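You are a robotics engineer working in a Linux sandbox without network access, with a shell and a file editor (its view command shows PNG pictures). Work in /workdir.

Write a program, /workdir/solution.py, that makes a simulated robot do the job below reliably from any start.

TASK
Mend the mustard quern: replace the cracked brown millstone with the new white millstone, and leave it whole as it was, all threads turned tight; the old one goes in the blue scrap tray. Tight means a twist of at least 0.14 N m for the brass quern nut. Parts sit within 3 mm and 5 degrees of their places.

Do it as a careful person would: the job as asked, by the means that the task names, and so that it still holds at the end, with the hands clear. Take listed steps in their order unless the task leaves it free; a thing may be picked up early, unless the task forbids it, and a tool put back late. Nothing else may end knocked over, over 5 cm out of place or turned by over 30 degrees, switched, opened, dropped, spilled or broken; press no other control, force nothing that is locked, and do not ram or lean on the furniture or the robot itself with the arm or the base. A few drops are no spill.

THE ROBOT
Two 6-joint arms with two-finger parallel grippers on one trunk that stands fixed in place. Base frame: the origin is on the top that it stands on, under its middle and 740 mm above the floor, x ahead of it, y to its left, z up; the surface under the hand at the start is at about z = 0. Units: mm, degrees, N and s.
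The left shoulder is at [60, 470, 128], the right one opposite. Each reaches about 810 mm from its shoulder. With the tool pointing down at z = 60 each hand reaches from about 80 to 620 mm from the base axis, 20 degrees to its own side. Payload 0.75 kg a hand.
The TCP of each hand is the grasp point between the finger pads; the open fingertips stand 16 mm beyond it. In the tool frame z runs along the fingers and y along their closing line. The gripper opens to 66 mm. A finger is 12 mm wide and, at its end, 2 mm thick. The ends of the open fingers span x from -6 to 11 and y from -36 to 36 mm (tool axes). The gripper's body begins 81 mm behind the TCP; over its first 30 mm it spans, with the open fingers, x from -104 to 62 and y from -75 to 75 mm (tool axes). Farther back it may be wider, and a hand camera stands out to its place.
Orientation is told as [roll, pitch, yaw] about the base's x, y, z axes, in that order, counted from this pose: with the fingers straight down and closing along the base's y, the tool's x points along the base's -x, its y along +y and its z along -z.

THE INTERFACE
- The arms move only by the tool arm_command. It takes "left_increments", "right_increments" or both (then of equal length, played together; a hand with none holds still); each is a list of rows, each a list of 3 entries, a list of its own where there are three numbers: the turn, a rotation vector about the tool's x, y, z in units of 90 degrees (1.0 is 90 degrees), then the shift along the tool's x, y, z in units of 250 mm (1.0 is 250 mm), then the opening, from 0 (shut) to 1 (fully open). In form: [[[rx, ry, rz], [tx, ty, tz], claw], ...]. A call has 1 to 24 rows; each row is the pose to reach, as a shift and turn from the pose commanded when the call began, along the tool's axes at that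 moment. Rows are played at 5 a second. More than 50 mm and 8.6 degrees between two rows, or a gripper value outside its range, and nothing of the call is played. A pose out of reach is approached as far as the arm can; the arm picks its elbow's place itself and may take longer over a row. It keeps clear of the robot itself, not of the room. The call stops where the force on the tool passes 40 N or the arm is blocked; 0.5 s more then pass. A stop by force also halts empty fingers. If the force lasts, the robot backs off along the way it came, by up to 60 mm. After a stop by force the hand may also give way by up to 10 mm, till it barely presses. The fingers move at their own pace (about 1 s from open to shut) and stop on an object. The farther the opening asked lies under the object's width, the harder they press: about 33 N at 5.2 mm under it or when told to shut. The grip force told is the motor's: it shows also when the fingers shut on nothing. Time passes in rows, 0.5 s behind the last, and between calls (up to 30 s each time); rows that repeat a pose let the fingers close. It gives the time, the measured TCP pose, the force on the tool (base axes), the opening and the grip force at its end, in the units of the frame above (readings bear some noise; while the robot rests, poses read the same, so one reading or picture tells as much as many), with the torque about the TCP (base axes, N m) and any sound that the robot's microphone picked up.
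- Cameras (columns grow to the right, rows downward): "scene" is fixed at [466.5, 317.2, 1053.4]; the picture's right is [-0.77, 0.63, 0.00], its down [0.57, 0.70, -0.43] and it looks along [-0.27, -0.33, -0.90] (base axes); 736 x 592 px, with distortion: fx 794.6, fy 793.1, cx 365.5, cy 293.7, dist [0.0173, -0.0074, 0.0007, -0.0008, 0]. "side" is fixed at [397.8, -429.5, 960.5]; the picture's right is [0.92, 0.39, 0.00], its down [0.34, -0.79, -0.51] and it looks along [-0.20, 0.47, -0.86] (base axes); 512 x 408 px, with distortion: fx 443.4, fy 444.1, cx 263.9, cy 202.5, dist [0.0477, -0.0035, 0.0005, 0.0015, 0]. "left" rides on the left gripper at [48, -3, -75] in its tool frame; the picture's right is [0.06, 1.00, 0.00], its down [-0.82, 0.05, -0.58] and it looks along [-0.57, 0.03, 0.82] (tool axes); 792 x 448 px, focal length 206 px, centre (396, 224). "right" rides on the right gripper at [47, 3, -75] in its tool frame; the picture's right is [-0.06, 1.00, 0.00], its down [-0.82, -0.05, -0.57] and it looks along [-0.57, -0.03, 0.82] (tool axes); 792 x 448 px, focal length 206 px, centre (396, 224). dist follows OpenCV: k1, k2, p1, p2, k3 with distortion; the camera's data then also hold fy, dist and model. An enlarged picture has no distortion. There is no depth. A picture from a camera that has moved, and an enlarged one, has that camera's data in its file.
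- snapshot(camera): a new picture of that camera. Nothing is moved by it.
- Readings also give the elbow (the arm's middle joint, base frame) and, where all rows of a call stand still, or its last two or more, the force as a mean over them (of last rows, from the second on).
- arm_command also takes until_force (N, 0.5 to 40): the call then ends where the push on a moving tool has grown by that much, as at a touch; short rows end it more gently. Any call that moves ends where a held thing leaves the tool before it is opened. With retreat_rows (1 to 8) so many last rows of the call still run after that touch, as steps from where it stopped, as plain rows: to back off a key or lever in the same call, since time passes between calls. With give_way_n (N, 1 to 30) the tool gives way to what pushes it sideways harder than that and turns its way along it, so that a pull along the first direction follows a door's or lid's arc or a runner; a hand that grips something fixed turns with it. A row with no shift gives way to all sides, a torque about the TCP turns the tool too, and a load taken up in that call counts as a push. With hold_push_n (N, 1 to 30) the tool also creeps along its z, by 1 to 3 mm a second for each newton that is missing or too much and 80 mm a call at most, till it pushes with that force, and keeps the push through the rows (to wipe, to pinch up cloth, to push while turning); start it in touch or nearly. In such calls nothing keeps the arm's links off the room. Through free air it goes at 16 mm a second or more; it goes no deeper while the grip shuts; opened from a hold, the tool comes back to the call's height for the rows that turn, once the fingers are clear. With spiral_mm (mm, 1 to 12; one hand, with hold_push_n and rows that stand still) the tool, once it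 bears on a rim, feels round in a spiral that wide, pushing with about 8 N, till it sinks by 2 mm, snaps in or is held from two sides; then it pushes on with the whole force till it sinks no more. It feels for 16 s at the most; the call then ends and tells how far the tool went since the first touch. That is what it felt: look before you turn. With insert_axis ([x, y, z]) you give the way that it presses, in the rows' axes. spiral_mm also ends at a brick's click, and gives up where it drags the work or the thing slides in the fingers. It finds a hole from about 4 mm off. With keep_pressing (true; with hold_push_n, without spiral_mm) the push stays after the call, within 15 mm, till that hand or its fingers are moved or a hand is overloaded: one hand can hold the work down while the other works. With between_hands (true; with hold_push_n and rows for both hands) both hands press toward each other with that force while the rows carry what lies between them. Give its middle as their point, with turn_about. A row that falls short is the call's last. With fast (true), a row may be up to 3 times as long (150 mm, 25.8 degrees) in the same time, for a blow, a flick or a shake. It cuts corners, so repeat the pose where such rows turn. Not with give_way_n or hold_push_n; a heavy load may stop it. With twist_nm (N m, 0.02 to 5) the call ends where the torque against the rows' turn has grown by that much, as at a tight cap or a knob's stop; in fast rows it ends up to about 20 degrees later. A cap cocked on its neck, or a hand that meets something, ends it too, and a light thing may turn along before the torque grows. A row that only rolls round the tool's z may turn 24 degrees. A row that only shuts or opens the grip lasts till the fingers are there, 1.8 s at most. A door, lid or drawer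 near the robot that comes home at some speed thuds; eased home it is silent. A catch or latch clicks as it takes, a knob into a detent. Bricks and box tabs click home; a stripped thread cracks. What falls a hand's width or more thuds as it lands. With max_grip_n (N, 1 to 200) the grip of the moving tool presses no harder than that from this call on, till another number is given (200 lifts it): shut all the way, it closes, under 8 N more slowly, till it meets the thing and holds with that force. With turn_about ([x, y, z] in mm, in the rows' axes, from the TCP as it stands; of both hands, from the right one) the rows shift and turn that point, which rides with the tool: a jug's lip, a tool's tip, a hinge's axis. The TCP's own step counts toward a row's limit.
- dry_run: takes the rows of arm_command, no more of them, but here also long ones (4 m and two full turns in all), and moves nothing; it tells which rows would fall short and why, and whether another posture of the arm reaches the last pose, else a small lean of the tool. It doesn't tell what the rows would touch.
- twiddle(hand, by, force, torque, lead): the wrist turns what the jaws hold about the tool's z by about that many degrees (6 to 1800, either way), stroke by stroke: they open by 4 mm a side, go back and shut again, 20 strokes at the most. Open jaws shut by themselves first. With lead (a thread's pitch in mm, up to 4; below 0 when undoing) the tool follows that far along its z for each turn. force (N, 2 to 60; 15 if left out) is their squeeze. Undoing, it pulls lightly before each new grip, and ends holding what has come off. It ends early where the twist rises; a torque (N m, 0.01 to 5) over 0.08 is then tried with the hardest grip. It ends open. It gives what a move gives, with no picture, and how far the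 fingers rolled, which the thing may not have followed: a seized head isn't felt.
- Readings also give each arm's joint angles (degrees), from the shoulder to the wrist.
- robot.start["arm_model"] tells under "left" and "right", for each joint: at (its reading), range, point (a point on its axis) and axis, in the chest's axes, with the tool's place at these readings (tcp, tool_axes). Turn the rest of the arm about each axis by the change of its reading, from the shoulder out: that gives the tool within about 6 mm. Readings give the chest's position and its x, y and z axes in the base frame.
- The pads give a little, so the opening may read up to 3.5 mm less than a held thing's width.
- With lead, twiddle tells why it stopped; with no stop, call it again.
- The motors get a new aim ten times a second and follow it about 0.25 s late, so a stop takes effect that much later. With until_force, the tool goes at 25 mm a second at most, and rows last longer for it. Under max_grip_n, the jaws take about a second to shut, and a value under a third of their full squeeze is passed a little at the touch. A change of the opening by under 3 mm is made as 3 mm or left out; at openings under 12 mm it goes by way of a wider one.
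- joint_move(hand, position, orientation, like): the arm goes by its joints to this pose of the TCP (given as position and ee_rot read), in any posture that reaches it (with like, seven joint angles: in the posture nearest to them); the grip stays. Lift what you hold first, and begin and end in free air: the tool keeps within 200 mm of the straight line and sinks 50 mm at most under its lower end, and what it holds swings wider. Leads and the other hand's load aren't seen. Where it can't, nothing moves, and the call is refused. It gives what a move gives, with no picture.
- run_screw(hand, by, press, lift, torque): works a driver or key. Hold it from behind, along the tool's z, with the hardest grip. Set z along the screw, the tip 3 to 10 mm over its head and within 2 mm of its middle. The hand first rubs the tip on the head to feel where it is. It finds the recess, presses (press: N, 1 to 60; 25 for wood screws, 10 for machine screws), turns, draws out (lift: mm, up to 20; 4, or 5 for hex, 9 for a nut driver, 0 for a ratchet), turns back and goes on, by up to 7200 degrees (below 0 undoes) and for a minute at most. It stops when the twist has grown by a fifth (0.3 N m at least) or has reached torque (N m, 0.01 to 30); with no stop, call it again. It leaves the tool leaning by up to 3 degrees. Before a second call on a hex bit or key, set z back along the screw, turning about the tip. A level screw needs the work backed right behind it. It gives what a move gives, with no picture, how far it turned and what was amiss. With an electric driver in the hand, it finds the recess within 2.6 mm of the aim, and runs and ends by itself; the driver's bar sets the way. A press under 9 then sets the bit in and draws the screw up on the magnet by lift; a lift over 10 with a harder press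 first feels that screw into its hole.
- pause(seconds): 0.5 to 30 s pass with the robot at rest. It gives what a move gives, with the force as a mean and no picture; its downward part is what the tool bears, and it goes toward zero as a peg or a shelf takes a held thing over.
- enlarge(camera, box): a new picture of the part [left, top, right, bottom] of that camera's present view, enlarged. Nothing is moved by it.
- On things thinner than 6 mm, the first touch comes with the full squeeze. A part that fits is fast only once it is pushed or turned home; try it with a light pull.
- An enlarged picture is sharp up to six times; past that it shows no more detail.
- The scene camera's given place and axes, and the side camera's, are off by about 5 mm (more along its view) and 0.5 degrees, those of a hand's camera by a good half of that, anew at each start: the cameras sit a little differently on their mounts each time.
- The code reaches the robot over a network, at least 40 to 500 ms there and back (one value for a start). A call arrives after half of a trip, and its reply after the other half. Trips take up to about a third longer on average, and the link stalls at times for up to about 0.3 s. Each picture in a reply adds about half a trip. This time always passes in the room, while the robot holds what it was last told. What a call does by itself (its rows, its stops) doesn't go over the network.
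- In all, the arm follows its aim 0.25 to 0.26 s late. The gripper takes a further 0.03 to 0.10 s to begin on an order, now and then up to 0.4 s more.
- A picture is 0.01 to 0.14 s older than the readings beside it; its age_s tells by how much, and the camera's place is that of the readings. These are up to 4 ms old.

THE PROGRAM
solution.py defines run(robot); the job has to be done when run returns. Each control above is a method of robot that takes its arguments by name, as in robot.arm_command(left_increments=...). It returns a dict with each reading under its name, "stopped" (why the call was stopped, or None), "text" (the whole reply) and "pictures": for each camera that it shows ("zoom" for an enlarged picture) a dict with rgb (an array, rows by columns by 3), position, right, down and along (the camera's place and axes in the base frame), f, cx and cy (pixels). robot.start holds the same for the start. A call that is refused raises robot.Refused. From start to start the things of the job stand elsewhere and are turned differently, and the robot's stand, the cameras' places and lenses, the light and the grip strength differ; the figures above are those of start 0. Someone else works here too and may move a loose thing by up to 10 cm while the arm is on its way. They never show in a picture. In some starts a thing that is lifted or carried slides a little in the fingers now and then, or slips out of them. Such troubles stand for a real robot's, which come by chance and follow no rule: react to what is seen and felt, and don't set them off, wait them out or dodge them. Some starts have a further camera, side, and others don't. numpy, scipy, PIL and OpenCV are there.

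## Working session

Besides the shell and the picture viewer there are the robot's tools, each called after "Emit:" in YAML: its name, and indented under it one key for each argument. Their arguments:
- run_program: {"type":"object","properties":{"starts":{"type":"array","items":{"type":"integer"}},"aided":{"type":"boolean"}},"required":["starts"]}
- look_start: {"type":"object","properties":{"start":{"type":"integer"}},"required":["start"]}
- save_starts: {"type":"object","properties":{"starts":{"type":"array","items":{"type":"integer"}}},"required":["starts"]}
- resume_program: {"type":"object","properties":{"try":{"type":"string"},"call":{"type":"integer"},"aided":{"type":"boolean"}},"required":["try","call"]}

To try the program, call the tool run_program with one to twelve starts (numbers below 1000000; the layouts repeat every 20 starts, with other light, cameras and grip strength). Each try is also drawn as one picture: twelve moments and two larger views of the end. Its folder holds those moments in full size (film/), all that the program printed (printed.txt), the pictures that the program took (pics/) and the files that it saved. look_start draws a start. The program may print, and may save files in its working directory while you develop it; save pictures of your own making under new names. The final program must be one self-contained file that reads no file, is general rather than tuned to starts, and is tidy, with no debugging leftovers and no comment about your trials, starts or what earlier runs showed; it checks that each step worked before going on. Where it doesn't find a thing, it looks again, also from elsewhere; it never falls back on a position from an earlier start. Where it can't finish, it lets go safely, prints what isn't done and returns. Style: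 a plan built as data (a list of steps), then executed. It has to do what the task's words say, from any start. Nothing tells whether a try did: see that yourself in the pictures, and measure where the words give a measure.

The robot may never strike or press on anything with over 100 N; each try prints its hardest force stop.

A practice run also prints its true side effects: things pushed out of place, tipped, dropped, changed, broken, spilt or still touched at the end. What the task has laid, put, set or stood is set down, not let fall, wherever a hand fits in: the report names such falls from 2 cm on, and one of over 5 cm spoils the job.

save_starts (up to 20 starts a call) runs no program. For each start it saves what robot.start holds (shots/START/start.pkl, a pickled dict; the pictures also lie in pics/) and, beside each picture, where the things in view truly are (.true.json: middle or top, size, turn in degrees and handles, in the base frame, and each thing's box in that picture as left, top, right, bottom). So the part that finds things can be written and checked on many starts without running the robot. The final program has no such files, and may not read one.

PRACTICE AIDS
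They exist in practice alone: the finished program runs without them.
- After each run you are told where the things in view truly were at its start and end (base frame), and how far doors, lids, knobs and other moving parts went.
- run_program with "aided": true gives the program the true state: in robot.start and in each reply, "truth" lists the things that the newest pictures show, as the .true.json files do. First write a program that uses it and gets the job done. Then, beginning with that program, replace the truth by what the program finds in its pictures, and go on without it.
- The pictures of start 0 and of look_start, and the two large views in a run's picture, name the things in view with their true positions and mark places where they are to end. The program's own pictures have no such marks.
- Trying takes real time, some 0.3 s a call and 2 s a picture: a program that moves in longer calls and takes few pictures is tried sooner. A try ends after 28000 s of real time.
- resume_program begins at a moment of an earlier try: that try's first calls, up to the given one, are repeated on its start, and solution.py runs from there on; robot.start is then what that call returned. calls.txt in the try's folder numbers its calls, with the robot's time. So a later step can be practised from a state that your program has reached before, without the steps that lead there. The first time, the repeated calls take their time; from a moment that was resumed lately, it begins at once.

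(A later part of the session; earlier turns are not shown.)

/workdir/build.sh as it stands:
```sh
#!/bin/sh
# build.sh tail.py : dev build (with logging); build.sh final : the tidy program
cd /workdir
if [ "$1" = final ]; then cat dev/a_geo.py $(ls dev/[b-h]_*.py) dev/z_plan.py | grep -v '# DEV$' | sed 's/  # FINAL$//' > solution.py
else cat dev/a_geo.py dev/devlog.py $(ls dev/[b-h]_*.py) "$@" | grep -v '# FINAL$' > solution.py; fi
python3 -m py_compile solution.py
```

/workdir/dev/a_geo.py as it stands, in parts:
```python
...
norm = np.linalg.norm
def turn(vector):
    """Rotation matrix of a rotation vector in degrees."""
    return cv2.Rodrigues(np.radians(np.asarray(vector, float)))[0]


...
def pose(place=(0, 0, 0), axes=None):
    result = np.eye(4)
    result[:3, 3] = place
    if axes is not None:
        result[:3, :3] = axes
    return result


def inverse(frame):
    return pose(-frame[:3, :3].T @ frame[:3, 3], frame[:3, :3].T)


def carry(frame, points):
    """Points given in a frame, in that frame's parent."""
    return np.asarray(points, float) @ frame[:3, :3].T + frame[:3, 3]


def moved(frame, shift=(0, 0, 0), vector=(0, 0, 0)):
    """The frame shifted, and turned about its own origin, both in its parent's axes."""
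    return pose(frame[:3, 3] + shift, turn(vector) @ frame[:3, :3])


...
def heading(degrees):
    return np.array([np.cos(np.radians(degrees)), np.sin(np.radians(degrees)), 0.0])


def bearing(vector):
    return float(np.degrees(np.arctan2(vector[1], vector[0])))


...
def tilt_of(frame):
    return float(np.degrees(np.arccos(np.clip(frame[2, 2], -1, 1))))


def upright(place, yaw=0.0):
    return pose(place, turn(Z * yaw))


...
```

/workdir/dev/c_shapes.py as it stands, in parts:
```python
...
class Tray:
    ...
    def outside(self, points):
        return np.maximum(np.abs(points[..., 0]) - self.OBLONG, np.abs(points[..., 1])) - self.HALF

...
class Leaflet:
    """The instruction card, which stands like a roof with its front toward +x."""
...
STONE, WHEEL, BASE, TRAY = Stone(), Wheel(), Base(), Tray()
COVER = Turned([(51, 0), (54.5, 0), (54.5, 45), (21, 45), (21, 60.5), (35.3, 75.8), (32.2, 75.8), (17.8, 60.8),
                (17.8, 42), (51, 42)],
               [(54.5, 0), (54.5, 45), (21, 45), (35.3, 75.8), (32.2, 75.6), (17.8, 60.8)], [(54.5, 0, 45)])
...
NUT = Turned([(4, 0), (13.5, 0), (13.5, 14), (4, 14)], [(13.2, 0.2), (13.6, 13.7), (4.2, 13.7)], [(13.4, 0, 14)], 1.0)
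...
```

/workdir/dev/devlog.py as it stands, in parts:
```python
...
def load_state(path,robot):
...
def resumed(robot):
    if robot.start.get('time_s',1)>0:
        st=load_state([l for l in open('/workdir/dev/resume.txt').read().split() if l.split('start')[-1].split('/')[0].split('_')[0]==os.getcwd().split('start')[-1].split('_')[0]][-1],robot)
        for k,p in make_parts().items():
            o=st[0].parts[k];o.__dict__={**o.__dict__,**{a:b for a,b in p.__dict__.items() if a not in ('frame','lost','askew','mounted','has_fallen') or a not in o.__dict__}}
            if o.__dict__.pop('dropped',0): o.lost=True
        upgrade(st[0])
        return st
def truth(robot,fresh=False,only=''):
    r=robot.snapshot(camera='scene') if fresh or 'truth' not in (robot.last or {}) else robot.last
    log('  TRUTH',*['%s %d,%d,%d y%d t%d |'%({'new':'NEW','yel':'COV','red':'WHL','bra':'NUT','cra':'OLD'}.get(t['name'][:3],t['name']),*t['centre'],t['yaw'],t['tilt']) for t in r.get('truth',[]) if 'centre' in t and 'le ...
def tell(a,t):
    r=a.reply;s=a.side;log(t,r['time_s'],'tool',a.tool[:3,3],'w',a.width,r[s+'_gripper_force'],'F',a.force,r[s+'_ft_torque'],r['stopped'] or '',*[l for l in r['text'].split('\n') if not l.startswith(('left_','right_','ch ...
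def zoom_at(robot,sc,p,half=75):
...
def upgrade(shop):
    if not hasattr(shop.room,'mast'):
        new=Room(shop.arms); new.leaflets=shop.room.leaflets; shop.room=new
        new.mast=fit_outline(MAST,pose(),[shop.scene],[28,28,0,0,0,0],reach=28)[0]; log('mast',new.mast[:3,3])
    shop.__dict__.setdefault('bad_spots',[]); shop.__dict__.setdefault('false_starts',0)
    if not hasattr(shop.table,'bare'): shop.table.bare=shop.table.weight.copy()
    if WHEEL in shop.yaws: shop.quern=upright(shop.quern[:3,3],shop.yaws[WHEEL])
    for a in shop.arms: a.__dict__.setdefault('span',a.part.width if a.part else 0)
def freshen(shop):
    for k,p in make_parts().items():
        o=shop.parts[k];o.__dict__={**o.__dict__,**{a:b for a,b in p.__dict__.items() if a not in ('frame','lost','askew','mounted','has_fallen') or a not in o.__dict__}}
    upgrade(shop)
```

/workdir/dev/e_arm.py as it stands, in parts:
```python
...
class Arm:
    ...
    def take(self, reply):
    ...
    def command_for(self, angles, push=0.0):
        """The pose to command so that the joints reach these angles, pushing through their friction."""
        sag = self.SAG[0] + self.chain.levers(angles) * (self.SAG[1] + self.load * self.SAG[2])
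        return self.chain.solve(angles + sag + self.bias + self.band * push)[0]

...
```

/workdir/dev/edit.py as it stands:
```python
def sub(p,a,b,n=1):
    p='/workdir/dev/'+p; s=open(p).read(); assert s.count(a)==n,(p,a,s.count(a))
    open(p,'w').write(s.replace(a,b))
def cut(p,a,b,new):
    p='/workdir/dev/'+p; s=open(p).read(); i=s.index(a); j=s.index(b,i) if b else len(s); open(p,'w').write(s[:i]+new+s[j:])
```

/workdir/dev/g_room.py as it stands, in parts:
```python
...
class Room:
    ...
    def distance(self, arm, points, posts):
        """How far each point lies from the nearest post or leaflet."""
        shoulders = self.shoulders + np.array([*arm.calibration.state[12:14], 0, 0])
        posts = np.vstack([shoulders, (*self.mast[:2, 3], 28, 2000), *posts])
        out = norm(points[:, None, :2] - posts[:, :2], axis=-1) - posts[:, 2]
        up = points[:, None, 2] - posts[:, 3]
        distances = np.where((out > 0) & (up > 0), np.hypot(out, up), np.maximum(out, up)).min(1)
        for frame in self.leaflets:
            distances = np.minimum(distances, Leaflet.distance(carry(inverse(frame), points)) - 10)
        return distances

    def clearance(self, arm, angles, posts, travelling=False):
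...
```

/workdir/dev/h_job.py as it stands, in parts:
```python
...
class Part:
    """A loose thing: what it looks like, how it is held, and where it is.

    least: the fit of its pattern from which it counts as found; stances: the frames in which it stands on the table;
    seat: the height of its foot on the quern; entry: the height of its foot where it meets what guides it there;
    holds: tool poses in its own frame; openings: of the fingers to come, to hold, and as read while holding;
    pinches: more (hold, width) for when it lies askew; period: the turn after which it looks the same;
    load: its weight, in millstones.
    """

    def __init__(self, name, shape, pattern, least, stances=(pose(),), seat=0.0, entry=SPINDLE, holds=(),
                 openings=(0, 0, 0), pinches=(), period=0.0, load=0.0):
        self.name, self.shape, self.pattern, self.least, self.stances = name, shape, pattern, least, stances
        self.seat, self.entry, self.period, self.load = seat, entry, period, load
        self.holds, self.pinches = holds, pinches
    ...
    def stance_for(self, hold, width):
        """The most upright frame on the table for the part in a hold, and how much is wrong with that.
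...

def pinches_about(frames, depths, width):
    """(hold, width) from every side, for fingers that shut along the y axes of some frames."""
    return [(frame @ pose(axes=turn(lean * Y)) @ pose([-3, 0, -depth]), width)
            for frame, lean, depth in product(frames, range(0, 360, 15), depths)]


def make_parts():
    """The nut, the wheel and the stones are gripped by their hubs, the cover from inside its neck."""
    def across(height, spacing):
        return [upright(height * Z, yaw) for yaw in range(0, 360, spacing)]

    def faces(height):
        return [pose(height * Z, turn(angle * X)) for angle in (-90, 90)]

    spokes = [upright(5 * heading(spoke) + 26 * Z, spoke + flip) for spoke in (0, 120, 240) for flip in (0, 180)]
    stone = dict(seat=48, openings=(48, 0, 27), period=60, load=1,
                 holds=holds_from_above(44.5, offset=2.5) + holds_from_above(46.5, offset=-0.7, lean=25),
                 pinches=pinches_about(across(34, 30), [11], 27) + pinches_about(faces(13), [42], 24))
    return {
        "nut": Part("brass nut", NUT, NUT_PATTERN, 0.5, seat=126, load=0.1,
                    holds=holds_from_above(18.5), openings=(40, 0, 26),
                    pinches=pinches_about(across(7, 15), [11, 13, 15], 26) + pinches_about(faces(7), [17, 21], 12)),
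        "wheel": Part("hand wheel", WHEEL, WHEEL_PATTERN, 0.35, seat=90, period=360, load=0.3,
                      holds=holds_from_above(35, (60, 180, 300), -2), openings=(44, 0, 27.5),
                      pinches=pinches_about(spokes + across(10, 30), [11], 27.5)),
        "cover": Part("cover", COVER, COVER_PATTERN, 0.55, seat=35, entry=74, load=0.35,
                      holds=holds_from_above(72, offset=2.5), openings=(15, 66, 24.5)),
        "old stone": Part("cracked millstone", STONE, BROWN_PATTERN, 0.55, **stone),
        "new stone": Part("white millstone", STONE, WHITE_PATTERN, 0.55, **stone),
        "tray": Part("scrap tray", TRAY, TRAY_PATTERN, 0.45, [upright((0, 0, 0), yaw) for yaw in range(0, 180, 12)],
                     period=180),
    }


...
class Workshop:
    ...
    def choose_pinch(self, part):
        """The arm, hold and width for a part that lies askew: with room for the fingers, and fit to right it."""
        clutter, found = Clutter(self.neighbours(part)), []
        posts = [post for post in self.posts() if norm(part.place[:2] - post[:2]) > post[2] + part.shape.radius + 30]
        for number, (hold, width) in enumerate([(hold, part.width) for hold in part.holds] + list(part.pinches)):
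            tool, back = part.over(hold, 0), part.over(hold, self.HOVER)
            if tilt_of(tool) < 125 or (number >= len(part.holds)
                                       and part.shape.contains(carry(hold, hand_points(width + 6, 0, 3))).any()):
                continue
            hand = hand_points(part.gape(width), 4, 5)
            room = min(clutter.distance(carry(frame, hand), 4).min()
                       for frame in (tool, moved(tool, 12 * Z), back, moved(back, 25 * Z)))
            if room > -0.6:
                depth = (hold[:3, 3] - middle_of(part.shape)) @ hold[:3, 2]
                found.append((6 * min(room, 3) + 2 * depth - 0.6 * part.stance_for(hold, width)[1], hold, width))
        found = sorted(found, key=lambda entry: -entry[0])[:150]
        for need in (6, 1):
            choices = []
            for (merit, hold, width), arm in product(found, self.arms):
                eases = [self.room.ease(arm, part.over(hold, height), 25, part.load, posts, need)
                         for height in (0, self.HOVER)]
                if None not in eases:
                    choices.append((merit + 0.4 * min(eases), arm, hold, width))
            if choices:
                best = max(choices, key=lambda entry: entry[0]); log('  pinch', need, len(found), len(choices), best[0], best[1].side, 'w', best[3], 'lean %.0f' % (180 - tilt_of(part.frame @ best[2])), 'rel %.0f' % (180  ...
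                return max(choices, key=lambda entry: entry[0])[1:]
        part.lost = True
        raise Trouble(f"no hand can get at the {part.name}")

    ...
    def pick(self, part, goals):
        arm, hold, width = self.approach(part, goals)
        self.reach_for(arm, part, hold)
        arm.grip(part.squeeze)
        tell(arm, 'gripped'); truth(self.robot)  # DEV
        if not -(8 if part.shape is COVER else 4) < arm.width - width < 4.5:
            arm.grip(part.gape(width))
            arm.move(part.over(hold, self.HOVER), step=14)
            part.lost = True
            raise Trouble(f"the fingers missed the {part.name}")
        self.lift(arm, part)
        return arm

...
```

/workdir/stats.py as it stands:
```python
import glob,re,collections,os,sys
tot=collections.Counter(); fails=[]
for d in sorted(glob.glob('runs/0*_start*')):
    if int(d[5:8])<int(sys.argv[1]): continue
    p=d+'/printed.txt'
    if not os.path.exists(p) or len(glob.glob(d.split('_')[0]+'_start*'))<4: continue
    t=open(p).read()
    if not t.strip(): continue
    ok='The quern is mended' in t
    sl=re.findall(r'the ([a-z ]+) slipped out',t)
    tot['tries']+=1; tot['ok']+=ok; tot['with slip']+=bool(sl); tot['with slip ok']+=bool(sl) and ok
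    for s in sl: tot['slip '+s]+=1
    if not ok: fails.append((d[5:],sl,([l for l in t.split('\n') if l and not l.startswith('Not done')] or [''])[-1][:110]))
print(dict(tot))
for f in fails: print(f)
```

```bash
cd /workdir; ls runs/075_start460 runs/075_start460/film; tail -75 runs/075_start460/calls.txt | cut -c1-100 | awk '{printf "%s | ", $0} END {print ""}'
```

```text
runs/075_start460:
calls.txt
film
film.png
pics
printed.txt
solution.py

runs/075_start460/film:
00_0s.png
01_55s.png
02_100s.png
03_208s.png
04_306s.png
05_476s.png
06_577s.png
07_663s.png
08_716s.png
09_809s.png
10_857s.png
11_949s.png
287 677.6 s arm_command | 288 679.6 s arm_command | 289 679.9 s snapshot | 290 686.3 s arm_command | 291 691.9 s arm_command | 292 694.9 s arm_command | 293 695.1 s snapshot | 294 709.0 s arm_command | 295 714.5 s arm_command | 296 716.1 s arm_command | 297 716.4 s snapshot | 298 716.9 s snapshot | 299 717.6 s enlarge | 300 723.6 s arm_command | 301 725.6 s arm_command | 302 725.9 s snapshot | 303 732.4 s arm_command | 304 738.1 s arm_command | 305 741.0 s arm_command | 306 741.3 s snapshot | 307 755.5 s arm_command | 308 761.1 s arm_command | 309 762.7 s arm_command | 310 763.0 s snapshot | 311 763.5 s snapshot | 312 764.2 s enlarge | 313 770.2 s arm_command | 314 772.2 s arm_command | 315 772.5 s snapshot | 316 779.0 s arm_command | 317 784.6 s arm_command | 318 787.5 s arm_command | 319 787.8 s snapshot | 320 801.7 s arm_command | 321 807.5 s arm_command | 322 809.0 s arm_command | 323 809.3 s snapshot | 324 809.8 s snapshot | 325 810.5 s enlarge | 326 816.5 s arm_command | 327 818.5 s arm_command | 328 819.0 s snapshot | 329 825.5 s arm_command | 330 831.0 s arm_command | 331 834.4 s arm_command | 332 834.7 s snapshot | 333 848.5 s arm_command | 334 854.1 s arm_command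 | 335 855.9 s arm_command | 336 856.1 s snapshot | 337 856.6 s snapshot | 338 857.4 s enlarge | 339 863.4 s arm_command | 340 865.3 s arm_command | 341 865.6 s snapshot | 342 872.1 s arm_command | 343 877.7 s arm_command | 344 880.7 s arm_command | 345 880.9 s snapshot | 346 894.9 s arm_command | 347 900.6 s arm_command | 348 902.2 s arm_command | 349 902.5 s snapshot | 350 903.0 s snapshot | 351 903.7 s enlarge | 352 909.7 s arm_command | 353 911.7 s arm_command | 354 911.9 s snapshot | 355 918.5 s arm_command | 356 924.0 s arm_command | 357 927.0 s arm_command | 358 927.3 s snapshot | 359 941.2 s arm_command | 360 946.8 s arm_command | 361 948.5 s arm_command | 
```

View /workdir/runs/075_start460/film.png

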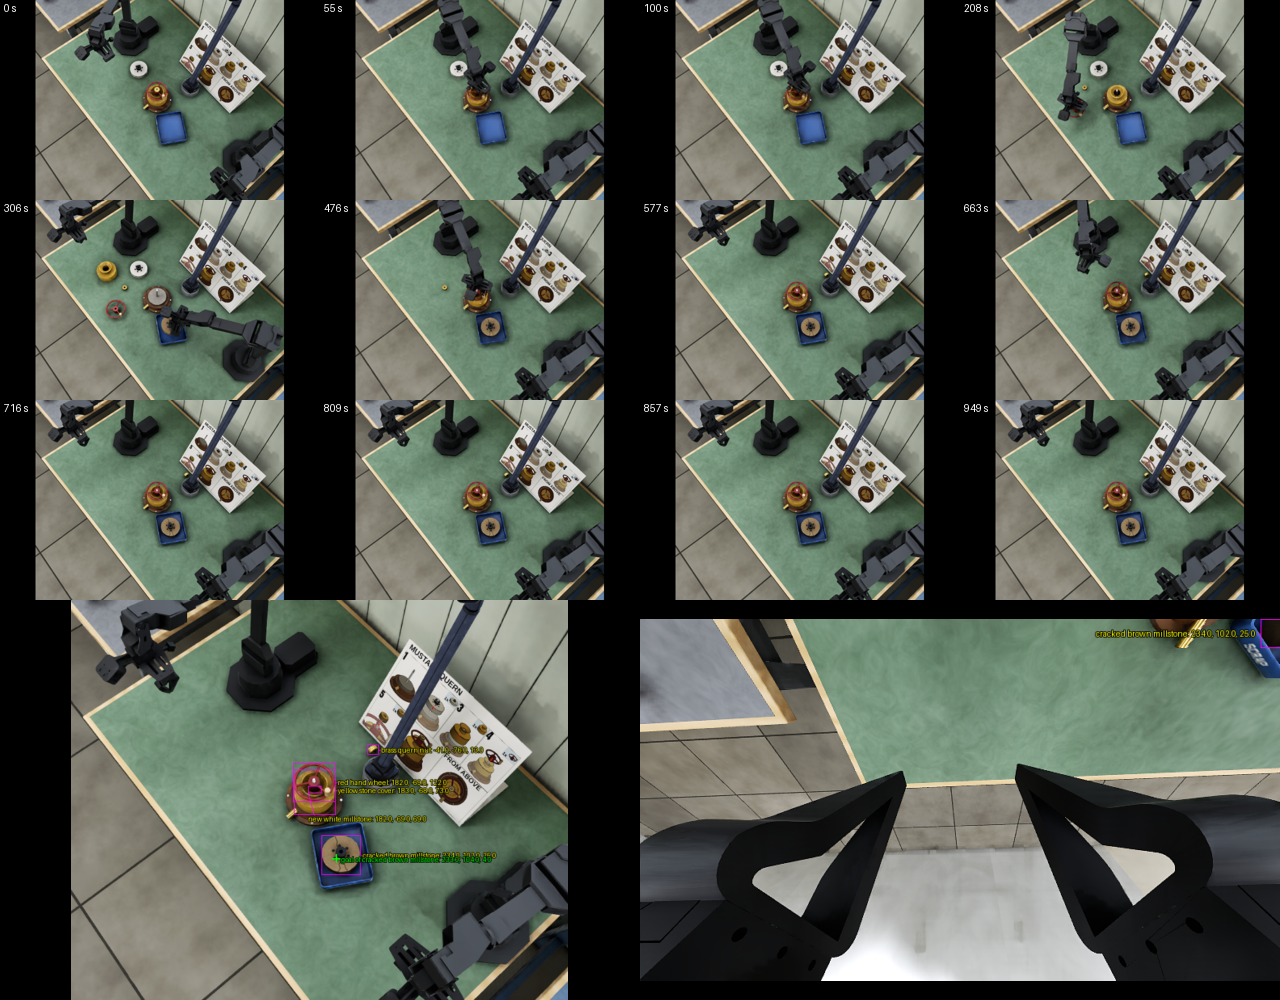

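```bash
cd /workdir; ./build.sh dev/z_plan.py; cat dev/env.py; python3 stats.py 40 | tail -15; grep -n 'class Leaflet' -A32 dev/c_shapes.py; grep -n 'class Clutter' -A25 dev/c_shapes.py; grep -n '^NUT\|^MAST' -A3 dev/c_shapes.py
```

```text
import os,sys,glob
os.chdir('/tmp')
for f in ['a_geo','devlog']+[os.path.basename(p)[:-3] for p in sorted(glob.glob('/workdir/dev/[b-h]_*.py'))]+['viz']: exec(compile(open(f'/workdir/dev/{f}.py').read(),f,'exec'))
def log(*a): print(*[round(x,2) if isinstance(x,float) else x for x in a])
R='/workdir/runs/'
{'tries': 172, 'ok': 164, 'with slip': 41, 'with slip ok': 36, 'slip brass nut': 19, 'slip hand wheel': 21, 'slip white millstone': 7, 'slip cracked millstone': 6}
('050_start309', ['brass nut'], 'lay the nut aside: the left arm was stopped on its way')
('052_start318', ['white millstone', 'white millstone'], 'put the white millstone on: no hand can get at the white millstone')
('058_start327', [], 'put the cover back: the fingers missed the cover')
('060_start352', [], 'put the cover back: the fingers missed the cover')
('061_start364', [], 'put the cover back: the hand did not get to the cover')
('069_start431', ['brass nut'], 'start the nut on its thread: the brass nut is nowhere to be seen')
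('069_start432', ['hand wheel', 'hand wheel'], 'take the hand wheel off: the left arm cannot reach [ -5. 156.  52.]')
('075_start460', ['brass nut'], 'start the nut on its thread: no hand can get at the brass nut')
140:class Leaflet:
141-    """The instruction card, which stands like a roof with its front toward +x."""
142-
143-    DEPTH, HALF, HEIGHT = 96.0, 210.0, 265.0
144-    CORNERS = np.array([(-DEPTH, -HALF, 0), (DEPTH, -HALF, 0), (0, -HALF, HEIGHT),
145-                        (-DEPTH, HALF, 0), (DEPTH, HALF, 0), (0, HALF, HEIGHT)])
146-
147-    @classmethod
148-    def on_front(cls, across, up):
149-        return np.stack([cls.DEPTH * (1 - up), cls.HALF * across, cls.HEIGHT * up], -1)
150-
151-    @classmethod
152-    def distance(cls, points):
153-        slope = np.abs(points[..., 0]) * cls.HEIGHT + (points[..., 2] - cls.HEIGHT) * cls.DEPTH
154-        return np.max([slope / np.hypot(cls.DEPTH, cls.HEIGHT), np.abs(points[..., 1]) - cls.HALF,
155-                       points[..., 2] - cls.HEIGHT], axis=0)
156-
157-
158-class Fingers:
159-    """The two fingers at one opening, in the tool's frame."""
160-
161-    def __init__(self, opening):
162-        self.half = opening / 2
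163-
164-    def contains(self, points):
165-        return np.zeros(points.shape[:-1], bool)
166-
167-    def corners(self, side):
168-        """One finger's outline as the hand camera sees it, from the root of its pad round the tip."""
169-        corners = np.array([[-12.7, 0, -50], [-1.2, 0, 15.5], [8.8, 0, 15.5], [8.8, 2, 15.5], [19.3, 18.4, -30]])
170-        return (corners + Y * self.half) * [1, side, 1]
171-
172-    def filling(self, stroke):
222:class Clutter:
223-    """The table and some shapes at their frames."""
224-
225-    def __init__(self, things):
226-        self.tree = cKDTree(np.vstack([carry(frame, filling(shape)) for shape, frame in things]))
227-
228-    def distance(self, points, most):
229-        """How far points lie from all of it; what is more than the most is not told exactly."""
230-        return np.minimum(self.tree.query(points, distance_upper_bound=most + 2)[0] - 1.5, points[..., 2])
231-
232-
233-def hidden(points, eye, shape, frame):
234-    """Which points the shape at that frame hides from the eye."""
235-    back = inverse(frame)
236-    points, eye = carry(back, points), carry(back, eye)
237-    steps = np.concatenate([np.arange(1.0, 12, 1.0), np.arange(12, 170, 2.0)])
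238-    return shape.contains(points[:, None] + unit(eye - points)[:, None] * steps[:, None]).any(1)
239-
240-
241-class EdgeProbe:
242-    """The edge strength of one picture along the normals of a shape's outlines."""
243-
244-    STEP = 0.5
245-
246-    def __init__(self, view, shape, frame, others, reach):
247-        curves = shape.outlines(carry(inverse(frame), view.place))
206:MAST = Turned([(0, 0), (50, 0), (50, 45), (44, 45), (44, 62), (30, 62), (30, 110), (0, 110)],
207-              [(50, 0), (50, 45)], [(50, 0, 45)])
208:NUT = Turned([(4, 0), (13.5, 0), (13.5, 14), (4, 14)], [(13.2, 0.2), (13.6, 13.7), (4.2, 13.7)], [(13.4, 0, 14)], 1.0)
209-
210-
211-@lru_cache(None)
```

```bash
cd /workdir; for d in $(grep -l 'nut slipped' runs/0[4-7]*/log.txt | grep -v 'runs/04[1-9]\|runs/05[014-7]'); do echo -n "$d: "; grep -A60 'nut slipped' $d | grep -m1 -A1 'lies brass' | tail -1 | grep -o 'WHL [^|]*|\|NUT [^|]*' | tr '\n' ' '; grep -B200 -m1 'nut slipped' $d | grep '#####' | tail -1; done
```

```text
runs/058_start326/log.txt: WHL 132,31,122 y90 t0 | NUT 132,30,141 y-168 t0  ##### unscrew the nut
runs/059_start343/log.txt: WHL 168,19,122 y-90 t0 | NUT 95,227,7 y-83 t0  ##### start the nut on its thread
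runs/061_start366/log.txt: WHL 132,32,122 y90 t0 | NUT 264,161,7 y32 t0  ##### start the nut on its thread
runs/062_start370/log.txt: WHL 268,18,122 y-90 t0 | NUT 261,48,118 y59 t170  ##### unscrew the nut
runs/068_start425/log.txt: WHL 132,-19,122 y90 t0 | NUT 116,-53,124 y149 t103  ##### unscrew the nut
runs/069_start429/log.txt: WHL 218,-31,122 y-90 t0 | NUT 58,-243,7 y-110 t0  ##### start the nut on its thread
runs/069_start431/log.txt: WHL 268,-81,122 y-91 t0 | NUT 59,-15,14 y-54 t90  ##### start the nut on its thread
runs/072_start446/log.txt: WHL 132,31,122 y90 t0 | NUT 132,30,141 y144 t0  ##### unscrew the nut
```

```bash
cd /workdir; cat > /tmp/mc.py <<'E'
exec(open('/workdir/dev/env.py').read())
def log(*a): pass
import time
rng=np.random.default_rng(int(sys.argv[1]))
def skewed(angles,depths,width): return pinches_about([upright(7*Z,yaw)@pose(axes=turn(a*X)) for yaw in range(0,360,30) for a in angles],depths,width)
SK=skewed((-60,60),[17],22)
def attempt(shop,nut,frame,pinches):
    nut.frame,nut.askew,nut.lost,nut.mounted,nut.pinches=frame,True,False,False,pinches
    try:
        a,h,w=shop.choose_pinch(nut); return '%s w%d l%d'%(a.side[0],w,180-tilt_of(nut.frame@h))
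    except Trouble: return None
def on_rim(xy,travel): return pose([*xy,13.5],turn(Z*travel)@turn(90*X))@pose(-7*Z)
res=[]
for s in sys.argv[2:]:
    shop,n=load_state(f'/workdir/runs/072_start{s}/state_10.pkl',None); freshen(shop)
    nut=shop.parts['nut']; base=list(nut.pinches)
    if s=='440':
        off=shop.quern[:2,3]-[182,-70]; f=on_rim(np.array([-41,-76])+off,180-7)
        print('460:',attempt(shop,nut,f,base),attempt(shop,nut,f,SK),'leaflet',[ (l[:2,3].round(),round(bearing(l[:3,0]))) for l in shop.room.leaflets])
    for k in range(10):
        ang=rng.uniform(0,360); p=shop.quern[:3,3]*[1,1,0]+125*heading(ang)+13.5*Z; hit=None
        tr=shop.parts['tray'].frame
        if TRAY.outside(carry(inverse(tr),p))<15: continue
        for i in range(250):
            p=p+2*heading(ang)
            if norm((p-shop.room.mast[:3,3])[:2])<63: hit='mast'
            if any(Leaflet.distance(carry(inverse(l),p))<13.5 for l in shop.room.leaflets): hit='leaflet'
            if TRAY.outside(carry(inverse(tr),p))<14: hit='tray'
            if any(norm((p-a.chain.shoulder)[:2])<110 for a in shop.arms): hit='shoulder'
            if hit: break
        if not hit: continue
        f=on_rim(p[:2],ang+rng.normal()*10); t=time.time()
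        a=attempt(shop,nut,f,base); b=a or attempt(shop,nut,f,SK)
        res.append((hit,bool(a),bool(b)))
        if not a: print(s,hit,p[:2].round(),b,'%.1fs'%(time.time()-t))
from collections import Counter
print(Counter(res))
E
cd /tmp; (python3 mc.py 1 440 441 442 443 444 445 > mc1.txt 2>&1 &) ; python3 mc.py 2 446 447 448 449 450 451 > mc2.txt 2>&1; sleep 5; cat mc1.txt mc2.txt
```

```text
460: None r w22 l27 leaflet [(array([-172.,   38.]), 0)]
440 leaflet [-67. -84.] None 6.3s
440 mast [57. 10.] l w22 l25 2.2s
440 leaflet [ -67. -125.] None 7.5s
441 shoulder [160. 425.] l w22 l36 5.6s
441 leaflet [451. -94.] None 8.0s
442 shoulder [153. 413.] None 5.3s
442 leaflet [375.  34.] None 6.3s
442 leaflet [366. 201.] None 5.9s
442 leaflet [377. -29.] None 7.6s
442 mast [41. 34.] l w22 l31 1.9s
442 leaflet [369. 130.] None 7.4s
443 mast [33. 18.] None 1.5s
444 mast [ 47. -39.] r w22 l31 1.9s
444 shoulder [ 125. -381.] None 7.1s
445 mast [28. 31.] None 1.1s
Counter({('leaflet', False, False): 7, ('tray', True, True): 3, ('mast', False, True): 3, ('shoulder', True, True): 2, ('shoulder', False, False): 2, ('mast', False, False): 2, ('shoulder', False, True): 1, ('mast', True, True): 1})
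446 mast [ 36. -49.] None 1.5s
446 mast [ 22. -22.] None 1.1s
447 leaflet [-68. 112.] None 6.6s
447 leaflet [-69. 128.] None 7.9s
448 mast [34. 11.] None 1.5s
449 mast [ 56. -38.] r w22 l33 2.2s
449 leaflet [369.  72.] None 7.5s
449 mast [60.  4.] l w22 l31 2.1s
449 leaflet [427. -75.] None 6.8s
450 leaflet [418. 154.] None 6.5s
450 leaflet [414. 130.] None 6.5s
450 mast [47. 40.] l w22 l31 2.2s
451 leaflet [ 508. -161.] None 5.8s
451 leaflet [ 497. -116.] None 7.5s
451 leaflet [470. -16.] None 7.0s
451 leaflet [ 514. -182.] None 6.4s
Counter({('leaflet', False, False): 10, ('tray', True, True): 6, ('mast', False, False): 3, ('mast', False, True): 3, ('mast', True, True): 2})
```

```bash
cd /workdir; python3 - <<'E'
exec(open('/workdir/dev/edit.py').read())
sub('g_room.py','''        for frame in self.leaflets:
            distances = np.minimum(distances, Leaflet.distance(carry(inverse(frame), points)) - 10)
        return distances
''','''        return np.minimum(distances, self.from_leaflets(points) - 10)

    def from_leaflets(self, points):
        distances = [Leaflet.distance(carry(inverse(frame), points)) for frame in self.leaflets]
        return np.min([np.full(len(points), np.inf), *distances], axis=0)
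''')
sub('h_job.py','''def pinches_about(frames, depths, width):
    """(hold, width) from every side, for fingers that shut along the y axes of some frames."""
    return [(frame @ pose(axes=turn(lean * Y)) @ pose([-3, 0, -depth]), width)
''','''def pinches_about(frames, depths, width, doubt=0):
    """(hold, width, doubt) from every side, for fingers that shut along the y axes of some frames."""
    return [(frame @ pose(axes=turn(lean * Y)) @ pose([-3, 0, -depth]), width, doubt)
''')
sub('h_job.py','''    pinches: more (hold, width) for when it lies askew;''','''    pinches: more grips, for when it lies askew;''')
sub('h_job.py','''    spokes = [upright(5''','''    slanting = [frame @ pose(axes=turn(angle * X)) for frame in across(7, 30) for angle in (-60, 60)]
    spokes = [upright(5''')
sub('h_job.py','''pinches=pinches_about(across(7, 15), [11, 13, 15], 26) + pinches_about(faces(7), [17, 21], 12)),''',
'''pinches=pinches_about(across(7, 15), [11, 13, 15], 26) + pinches_about(faces(7), [17, 21], 12)
                    + pinches_about(slanting, [17, 20], 20, doubt=60)),''')
sub('h_job.py','''        for number, (hold, width) in enumerate([(hold, part.width) for hold in part.holds] + list(part.pinches)):
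''','''        for number, (hold, width, doubt) in enumerate([*((hold, part.width, 0) for hold in part.holds), *part.pinches]):
''')
sub('h_job.py','''            room = min(clutter.distance(carry(frame, hand), 4).min()
                       for frame in (tool, moved(tool, 12 * Z), back, moved(back, 25 * Z)))
''','''            swept = np.vstack([carry(frame, hand) for frame in (tool, moved(tool, 12 * Z), back, moved(back, 25 * Z))])
            room = min(clutter.distance(swept, 4).min(), self.room.from_leaflets(swept).min() - 3)
''')
sub('h_job.py','''                found.append((6 * min(room, 3) + 2 * depth - 0.6 * part.stance_for(hold, width)[1], hold, width))
''','''                merit = 6 * min(room, 3) + 2 * depth - 0.6 * part.stance_for(hold, width)[1] - doubt
                found.append((merit, hold, width))
''')
sub('h_job.py','for need in (6, 1):','for need in (6, 1, -12):')
sub('h_job.py','if not -(8 if part.shape is COVER else 4) < arm.width','if not -(8 if part.shape in (COVER, NUT) else 4) < arm.width')
E
./build.sh dev/z_plan.py
python3 - <<'E'
s=open('/tmp/mc.py').read()
s=s.replace("SK=skewed((-60,60),[17],22)","").replace("attempt(shop,nut,f,SK),","").replace("b=a or attempt(shop,nut,f,SK)","b=a").replace("if not a: print(s,hit,p[:2].round(),b,","if hit!='tray': print(s,hit,p[:2].round(),b,")
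open('/tmp/mc.py','w').write(s)
E
cd /tmp; (python3 mc.py 1 440 441 442 443 444 445 > mc1.txt 2>&1 &) ; python3 mc.py 2 446 447 448 449 450 451 > mc2.txt 2>&1; sleep 15; cat mc1.txt mc2.txt
```

```text
460: r w20 l27 leaflet [(array([-172.,   38.]), 0)]
440 leaflet [-67. -84.] r w20 l36 2.1s
440 mast [57. 10.] l w20 l25 2.2s
440 leaflet [ -67. -125.] r w12 l15 3.3s
441 shoulder [103. 369.] l w12 l30 3.6s
441 shoulder [160. 425.] l w26 l33 5.5s
441 leaflet [451. -94.] r w12 l30 2.8s
442 shoulder [153. 413.] l w26 l30 4.4s
442 leaflet [375.  34.] r w20 l41 1.0s
442 leaflet [366. 201.] l w20 l29 2.6s
442 leaflet [377. -29.] r w20 l41 3.1s
442 mast [41. 34.] l w20 l31 2.2s
442 leaflet [369. 130.] l w20 l41 1.0s
442 mast [ 40. -49.] l w26 l21 3.7s
443 mast [33. 18.] None 2.0s
444 mast [ 47. -39.] r w20 l31 2.7s
444 shoulder [ 125. -381.] r w12 l30 6.9s
444 shoulder [ 98. 368.] l w12 l30 5.1s
445 mast [28. 31.] None 1.5s
Counter({('leaflet', True, True): 7, ('shoulder', True, True): 5, ('mast', True, True): 4, ('tray', True, True): 3, ('mast', False, False): 2})
446 mast [ 36. -49.] None 1.7s
446 mast [ 22. -22.] None 1.9s
447 leaflet [-68. 112.] l w20 l31 2.3s
447 leaflet [-69. 128.] l w20 l31 3.0s
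448 mast [36. 47.] l w26 l41 3.0s
448 mast [34. 11.] None 2.1s
449 mast [ 56. -38.] r w20 l33 3.0s
449 mast [ 28. -67.] r w26 l30 4.0s
449 leaflet [369.  72.] l w20 l23 3.0s
449 mast [60.  4.] l w20 l33 3.7s
449 leaflet [427. -75.] r w12 l45 2.3s
450 leaflet [418. 154.] l w26 l41 2.1s
450 leaflet [414. 130.] l w20 l50 2.3s
450 mast [47. 40.] l w20 l31 4.0s
451 leaflet [ 508. -161.] r w20 l50 1.8s
451 leaflet [ 497. -116.] r w20 l50 2.3s
451 leaflet [470. -16.] r w12 l30 3.2s
451 leaflet [ 514. -182.] r w20 l50 2.0s
Counter({('leaflet', True, True): 10, ('tray', True, True): 6, ('mast', True, True): 5, ('mast', False, False): 3})
```

```bash
cd /workdir; sed -i 's/for need in (6, 1, -12):/for need in (6, 1, -8):/' dev/h_job.py; ./build.sh dev/z_plan.py; cd /tmp; (python3 mc.py 1 440 441 442 443 444 445 > mc1.txt 2>&1 &) ; python3 mc.py 2 446 447 448 449 450 451 > mc2.txt 2>&1; sleep 20; grep -h 'None\|Counter\|460' mc1.txt mc2.txt
```

```text
460: r w20 l27 leaflet [(array([-172.,   38.]), 0)]
443 mast [33. 18.] None 1.7s
444 shoulder [ 125. -381.] None 5.2s
445 mast [28. 31.] None 1.4s
Counter({('leaflet', True, True): 7, ('mast', True, True): 4, ('shoulder', True, True): 4, ('tray', True, True): 3, ('mast', False, False): 2, ('shoulder', False, False): 1})
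446 mast [ 36. -49.] None 1.7s
446 mast [ 22. -22.] None 2.1s
448 mast [34. 11.] None 1.8s
Counter({('leaflet', True, True): 10, ('tray', True, True): 6, ('mast', True, True): 5, ('mast', False, False): 3})
```

Emit:
run_program:
  starts: [460,464]
  aided: true

```text
start 460: the program ran to its end; ended at 655 s after 288 calls; force stops 0; side effects: none; picture: runs/076_start460/film.png
truly, at the start (base frame, mm): new white millstone middle [147.0, -279.0, 21.0], turned 156.0 degrees; yellow stone cover middle [182.0, -70.0, 73.0], turned 90.0 degrees; red hand wheel middle [182.0, -69.0, 122.0], turned 90.0 degrees; brass quern nut middle [182.0, -70.0, 133.0], turned 90.0 degrees; quern scrap top [233.0, 105.0, 4.0], turned 60.0 degrees
truly, at the end (base frame, mm): new white millstone middle [182.0, -69.0, 69.0], turned 150.0 degrees; yellow stone cover middle [183.0, -69.0, 73.0], turned 90.0 degrees; red hand wheel middle [182.0, -69.0, 122.0], turned 91.0 degrees; brass quern nut middle [182.0, -70.0, 133.0], turned 121.0 degrees; cracked brown millstone middle [235.0, 103.0, 25.0], turned 120.0 degrees; quern scrap top [233.0, 105.0, 4.0], turned 60.0 degrees
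The quern is mended.

start 464: the program ran to its end; ended at 662 s after 281 calls; force stops 1, the hardest at 40 N; side effects: none; picture: runs/076_start464/film.png
truly, at the start (base frame, mm): new white millstone middle [35.0, -167.0, 21.0], turned 101.0 degrees; yellow stone cover middle [182.0, -70.0, 73.0], turned 90.0 degrees; red hand wheel middle [182.0, -69.0, 122.0], turned 90.0 degrees; brass quern nut middle [182.0, -70.0, 133.0], turned 90.0 degrees; cracked brown millstone middle [182.0, -70.0, 69.0], turned 90.0 degrees; quern scrap top [248.0, 138.0, 4.0], turned 91.0 degrees; blue scrap tray middle [248.0, 138.0, 15.0], turned 91.0 degrees
truly, at the end (base frame, mm): new white millstone middle [182.0, -71.0, 69.0], turned -150.0 degrees; yellow stone cover middle [182.0, -71.0, 73.0], turned 90.0 degrees; red hand wheel middle [182.0, -69.0, 122.0], turned 91.0 degrees; brass quern nut middle [182.0, -70.0, 133.0], turned 155.0 degrees; cracked brown millstone middle [247.0, 138.0, 25.0], turned 119.0 degrees; quern scrap top [248.0, 137.0, 4.0], turned 92.0 degrees; blue scrap tray middle [248.0, 137.0, 15.0], turned 92.0 degrees
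The quern is mended.
```

```bash
cd /workdir; python3 - <<'E'
exec(open('/workdir/dev/edit.py').read())
sub('devlog.py','''        upgrade(st[0])
        return st
''','''        upgrade(st[0])
        if os.path.exists('/workdir/dev/foreign.txt'):
            for a in st[0].arms:
                a.take(robot.start); a.sent=a.command_for(a.angles); a.adrift=True; a.claw=1.0; a.part=None
            st[0].resting=set(); n=st[0].parts[open('/workdir/dev/foreign.txt').read().strip()]; n.lost=n.has_fallen=True
        return st
''')
E
echo nut > dev/foreign.txt; echo /workdir/runs/076_start460/state_10.pkl >> dev/resume.txt; ./build.sh dev/z_plan.py; grep -B6 -A6 STOP runs/076_start464/log.txt | cut -c1-200
```

```text
    held 520.0 z 143 true-est [-13.  -1.   1.] tilt 0 0 w 25.1
    held 522.0 z 139 true-est [-13.  -1.   0.] tilt 0 0 w 25.1
    settle 522.0 [-0.19 -0.05 -0.19] [ 0.02 -0.08  0.01] F [0.1 2.6 0.1] b [-0.13 -0.13  0.13  0.11  0.04  0.07]
over 522.0 tool [196.4  -70.84 157.62] w 25.1 32.9 F [0.1 2.6 0.1] [-0.01, -0.05, 0.01] 
  TRUTH NEW 182,-71,69 y-150 t0 | COV 182,-71,73 y90 t0 | WHL 182,-69,122 y91 t0 | NUT 183,-71,146 y158 t0 | OLD 247,138,25 y119 t0 |
    held 524.0 z 134 true-est [-13.  -1.   0.] tilt 0 0 w 25.1
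  STOP 524.0 tool [195.88 -69.77 152.65] w 25.1 32.6 F [ 1.  5. -1.] [-0.06, 0.06, -0.01] stopped in row 6 (right hand): the force on the tool passed its limit at 40 N (the readings are from after the
lowered 134.8 524.0 tool [195.88 -69.77 152.65] w 25.1 32.6 F [ 1.  5. -1.] [-0.06, 0.06, -0.01] stopped in row 6 (right hand): the force on the tool passed its limit at 40 N (the readings are from af
  TRUTH NEW 182,-71,69 y-150 t0 | COV 182,-71,73 y90 t0 | WHL 182,-69,122 y91 t0 | NUT 182,-70,141 y156 t0 | OLD 247,138,25 y119 t0 |
    held 528.1 z 133 true-est [-14.   0.  -0.] tilt 0 1 w 25.1
    held 529.3 z 134 true-est [-14.   0.  -1.] tilt 0 0 w 25.1
pulled 0.7 529.3 tool [196.19 -69.65 152.89] w 25.1 32.4 F [  2.1   5.3 -22.7] [0.26, -0.1, -0.01]  stops so far: 1, the hardest at 40 N
  TRUTH WHL 182,-69,122 y91 t0 | NUT 182,-70,140 y-62 t0 |
--
stroke 619.0 tool [195.73 -69.65 146.42] w 25.1 32.8 F [ 0.4  3.5 -1.1] [-0.04, 0.0, 0.07]  stops so far: 1, the hardest at 40 N
  TRUTH WHL 182,-69,122 y91 t0 | NUT 182,-70,135 y-154 t0 |
    settle 624.0 [-0.34  0.15  0.38] [ 0.1   0.14 -0.3 ] F [ 0.2 -0.8 -1.6] b [-0.2  -0.36  0.21 -0.04  0.1  -0.1 ]
stroke 629.0 tool [196.13 -70.14 146.13] w 25.1 32.8 F [ 0.5  0.4 -0.9] [0.0, -0.21, 0.09]  stops so far: 1, the hardest at 40 N
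  TRUTH WHL 182,-69,122 y91 t0 | NUT 182,-70,134 y-14 t0 |
    settle 633.9 [1.04 0.26 0.26] [ 0.   -0.06  0.2 ] F [ 0.3  1.5 -0.7] b [-0.15 -0.4   0.29 -0.02  0.06  0.04]
  STOP 639.0 tool [194.54 -69.86 145.22] w 25.1 32.6 F [0.1 1.5 0. ] [-0.06, 0.06, -0.28] stopped in row 19 (right hand): the torque grew by the amount asked; the commanded pose is now the measured on
stroke 639.0 tool [194.54 -69.86 145.22] w 25.1 32.6 F [0.1 1.5 0. ] [-0.06, 0.06, -0.28] stopped in row 19 (right hand): the torque grew by the amount asked; the commanded pose is now the measured on
  TRUTH WHL 182,-69,122 y91 t0 | NUT 182,-70,133 y160 t0 |
  nip 0.07 [-0.08  0.18  0.18  0.2   0.21  0.3 ]
  TRUTH WHL 182,-69,122 y91 t0 | NUT 182,-70,133 y154 t0 |
  resync [ 0.29 -0.76 -2.58] [-0.23 -0.03  2.02]
  look right news [ 0.01 -0.39  0.07  0.06  0.04  0.12] 2.83 [245.     0.97   0.42   0.82] rest [-0.02 -0.1   0.05] [0.04 0.03 0.11]
```

Emit:
resume_program:
  try: "075_start460"
  call: 361
  aided: true

```text
start 460: the program ran to its end; ended at 1263 s after 121 calls; force stops 0; side effects: none; picture: runs/077_start460/film.png
truly, at the start (base frame, mm): new white millstone middle [147.0, -279.0, 21.0], turned 156.0 degrees; yellow stone cover middle [182.0, -70.0, 73.0], turned 90.0 degrees; red hand wheel middle [182.0, -69.0, 122.0], turned 90.0 degrees; brass quern nut middle [182.0, -70.0, 133.0], turned 90.0 degrees; quern scrap top [233.0, 105.0, 4.0], turned 60.0 degrees
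truly, at the end (base frame, mm): new white millstone middle [182.0, -69.0, 69.0], turned 150.0 degrees; yellow stone cover middle [183.0, -68.0, 73.0], turned 90.0 degrees; red hand wheel middle [182.0, -69.0, 122.0], turned 94.0 degrees; brass quern nut middle [182.0, -70.0, 133.0], turned 163.0 degrees; cracked brown millstone middle [234.0, 102.0, 25.0], turned 120.0 degrees; quern scrap top [233.0, 104.0, 4.0], turned 60.0 degrees
start the nut on its thread: the hand met something at the brass nut
The quern is mended.
```

```bash
cd /workdir; rm dev/foreign.txt; grep -v '^  view\|  look\|  spot\|^    held\|route' runs/077_start460/log.txt | cut -c1-260 | sed 's/NEW [^|]*| //; s/COV [^|]*| //; s/OLD [^|]*|//' | head -48
```

```text
##### start the nut on its thread
  resync [ 1.12 -0.14 -1.39] [ 0.04  0.16 -0.  ]
  resync [ 0.42 -1.12 -1.9 ] [-0.12  0.62 -0.03]
  trace [-58. -72.  15.]
    fallen? [-60. -71.  14.] t90 merit 7.9 share 0.90
    fallen? [-60. -71.  13.] t90 merit 6.6 share 0.84
    fallen? [-158. -129.    8.] t34 merit 3.1 share 0.73
    fallen? [-157. -130.   15.] t40 merit 2.8 share 0.72
  lies brass nut [-59.47 -64.26  13.58] 89.98 mounted False askew True
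  TRUTH WHL 182,-69,122 y94 t0 | NUT -41,-76,13 y-7 t90 | 
  pinch 6 34 1 -110.64 right w 20 lean 41 rel 76 stance 30 room 5.99
  STOP 992.8 tool [-28.16 -85.48  55.75] w 29.9 0.0 F [ 0.2 -3.3  1.6] [-0.08, 0.04, 0.16]  right hand out of reach, approached as far as the arm can: row 3 (row 3: the arm would meet the robot's body; short by 8.0 mm and 0.0 degrees)
  resync [-1.34  2.23 -2.25] [-0.17 -0.42 -0.12]
!!! TROUBLE the hand met something at the brass nut 
  TRUTH WHL 182,-69,122 y94 t0 | NUT -41,-76,13 y-7 t90 | 
== STATE c243 call 243
  pinch 1 33 8 -103.83 right w 20 lean 40 rel 61 stance 26 room 3.33
    settle 1012.2 [1.17 1.35 1.36] [ 0.48  0.25 -0.3 ] F [ 0.9  1.6 -0.5] b [-0.03 -0.52 -0.32 -0.75  0.58  1.1 ]
    settle 1013.8 [-0.46  0.99  1.43] [ 0.17 -0.02  0.28] F [-0.2 -0.6  1.1] b [-0.02 -0.48 -0.21 -0.48  0.49  0.95]
    settle 1017.2 [-0.72  0.59 -0.7 ] [0.23 0.36 0.15] F [ 0.7 -0.1 -0.6] b [ 0.04 -0.64 -0.22 -1.23  0.28  1.7 ]
    settle 1018.8 [-0.04  0.36  0.49] [ 0.14 -0.19 -0.13] F [-0.4 -0.3 -1.4] b [-0.05 -0.59 -0.23 -1.32  0.45  1.73]
gripped 1020.9 tool [-51.28 -78.79  26.84] w 13.7 33.4 F [0.8 2.2 1.2] [0.01, 0.06, 0.08] 
  TRUTH WHL 182,-69,122 y94 t0 | NUT -42,-76,15 y-2 t121 | 
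  in hand brass nut [ 3.55  2.97 19.77] [ 99.24   2.38 -12.81] 0.58
  in hand brass nut [ 2.91  7.26 22.17] [ 93.43   0.3  -10.89] 0.68
  in hand brass nut [-2.12  4.39 26.06] [103.98 -16.61  -3.55] 0.84
  in hand brass nut [-0.28  4.72 21.1 ] [-17.44  28.63   3.71] 0.96
  surface 1.0
letting go 1044.3 tool [ -93.26 -288.92   24.19] w 13.7 33.0 F [ 1.5 -1.   9.7] [0.1, -0.06, 0.07] 
  TRUTH WHL 182,-69,122 y94 t0 | NUT -61,-288,14 y132 t40 | 
  trace [ -82. -288.   15.]
    fallen? [ -85. -289.    7.] t3 merit 12.4 share 0.97
    fallen? [ -85. -289.    7.] t3 merit 12.3 share 0.96
    fallen? [ -85. -289.    7.] t3 merit 12.3 share 0.96
    fallen? [ -85. -289.    7.] t3 merit 12.2 share 0.96
  lies brass nut [ -84.91 -288.85    0.28] 2.62 mounted False askew False
  TRUTH WHL 182,-69,122 y94 t0 | NUT -64,-292,7 y135 t0 | 
  examine brass nut [ -84.03 -288.7     0.69] 145.75 0.0 0.93
    settle 1100.4 [ 0.13 -0.36 -0.82] [-0.27 -0.04 -0.29] F [-0.1  1.3 -1.4] b [-0.13 -0.66 -0.25  0.12  0.51 -0.05]
  reach brass nut [ -83.79 -288.65    0.66] 0.89
    settle 1103.5 [-0.13 -0.56 -0.63] [-0.1   0.07  0.27] F [ 0.2 -0.4  0. ] b [-0.14 -0.7  -0.3   0.04  0.58  0.14]
  reach brass nut [ -83.41 -288.37    0.64] 1.0
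gripped 1105.5 tool [ -83.8  -288.94   18.55] w 26.6 33.1 F [-0.7  0.8 -0.6] [-0.05, -0.09, 0.03] 
  TRUTH WHL 182,-69,122 y94 t0 | NUT -64,-293,7 y135 t0 | 
  in hand brass nut [ 0.03 -0.53 17.73] [-0.21 -2.19  0.02] 1.0
  in hand brass nut [-0.18 -0.52 17.61] [0.23 2.25 0.01] 1.0
    settle 1121.7 [0.51 0.47 0.73] [-0.02 -0.11  0.14] F [-0.1  1.1 -1.7] b [-0.21 -0.48 -0.25  0.41  0.61 -0.  ]
    settle 1123.3 [-0.11 -0.26 -0.56] [-0.13  0.05 -0.16] F [ 0.1  0.8 -1.7] b [-0.2  -0.51 -0.26  0.4   0.58 -0.08]
```

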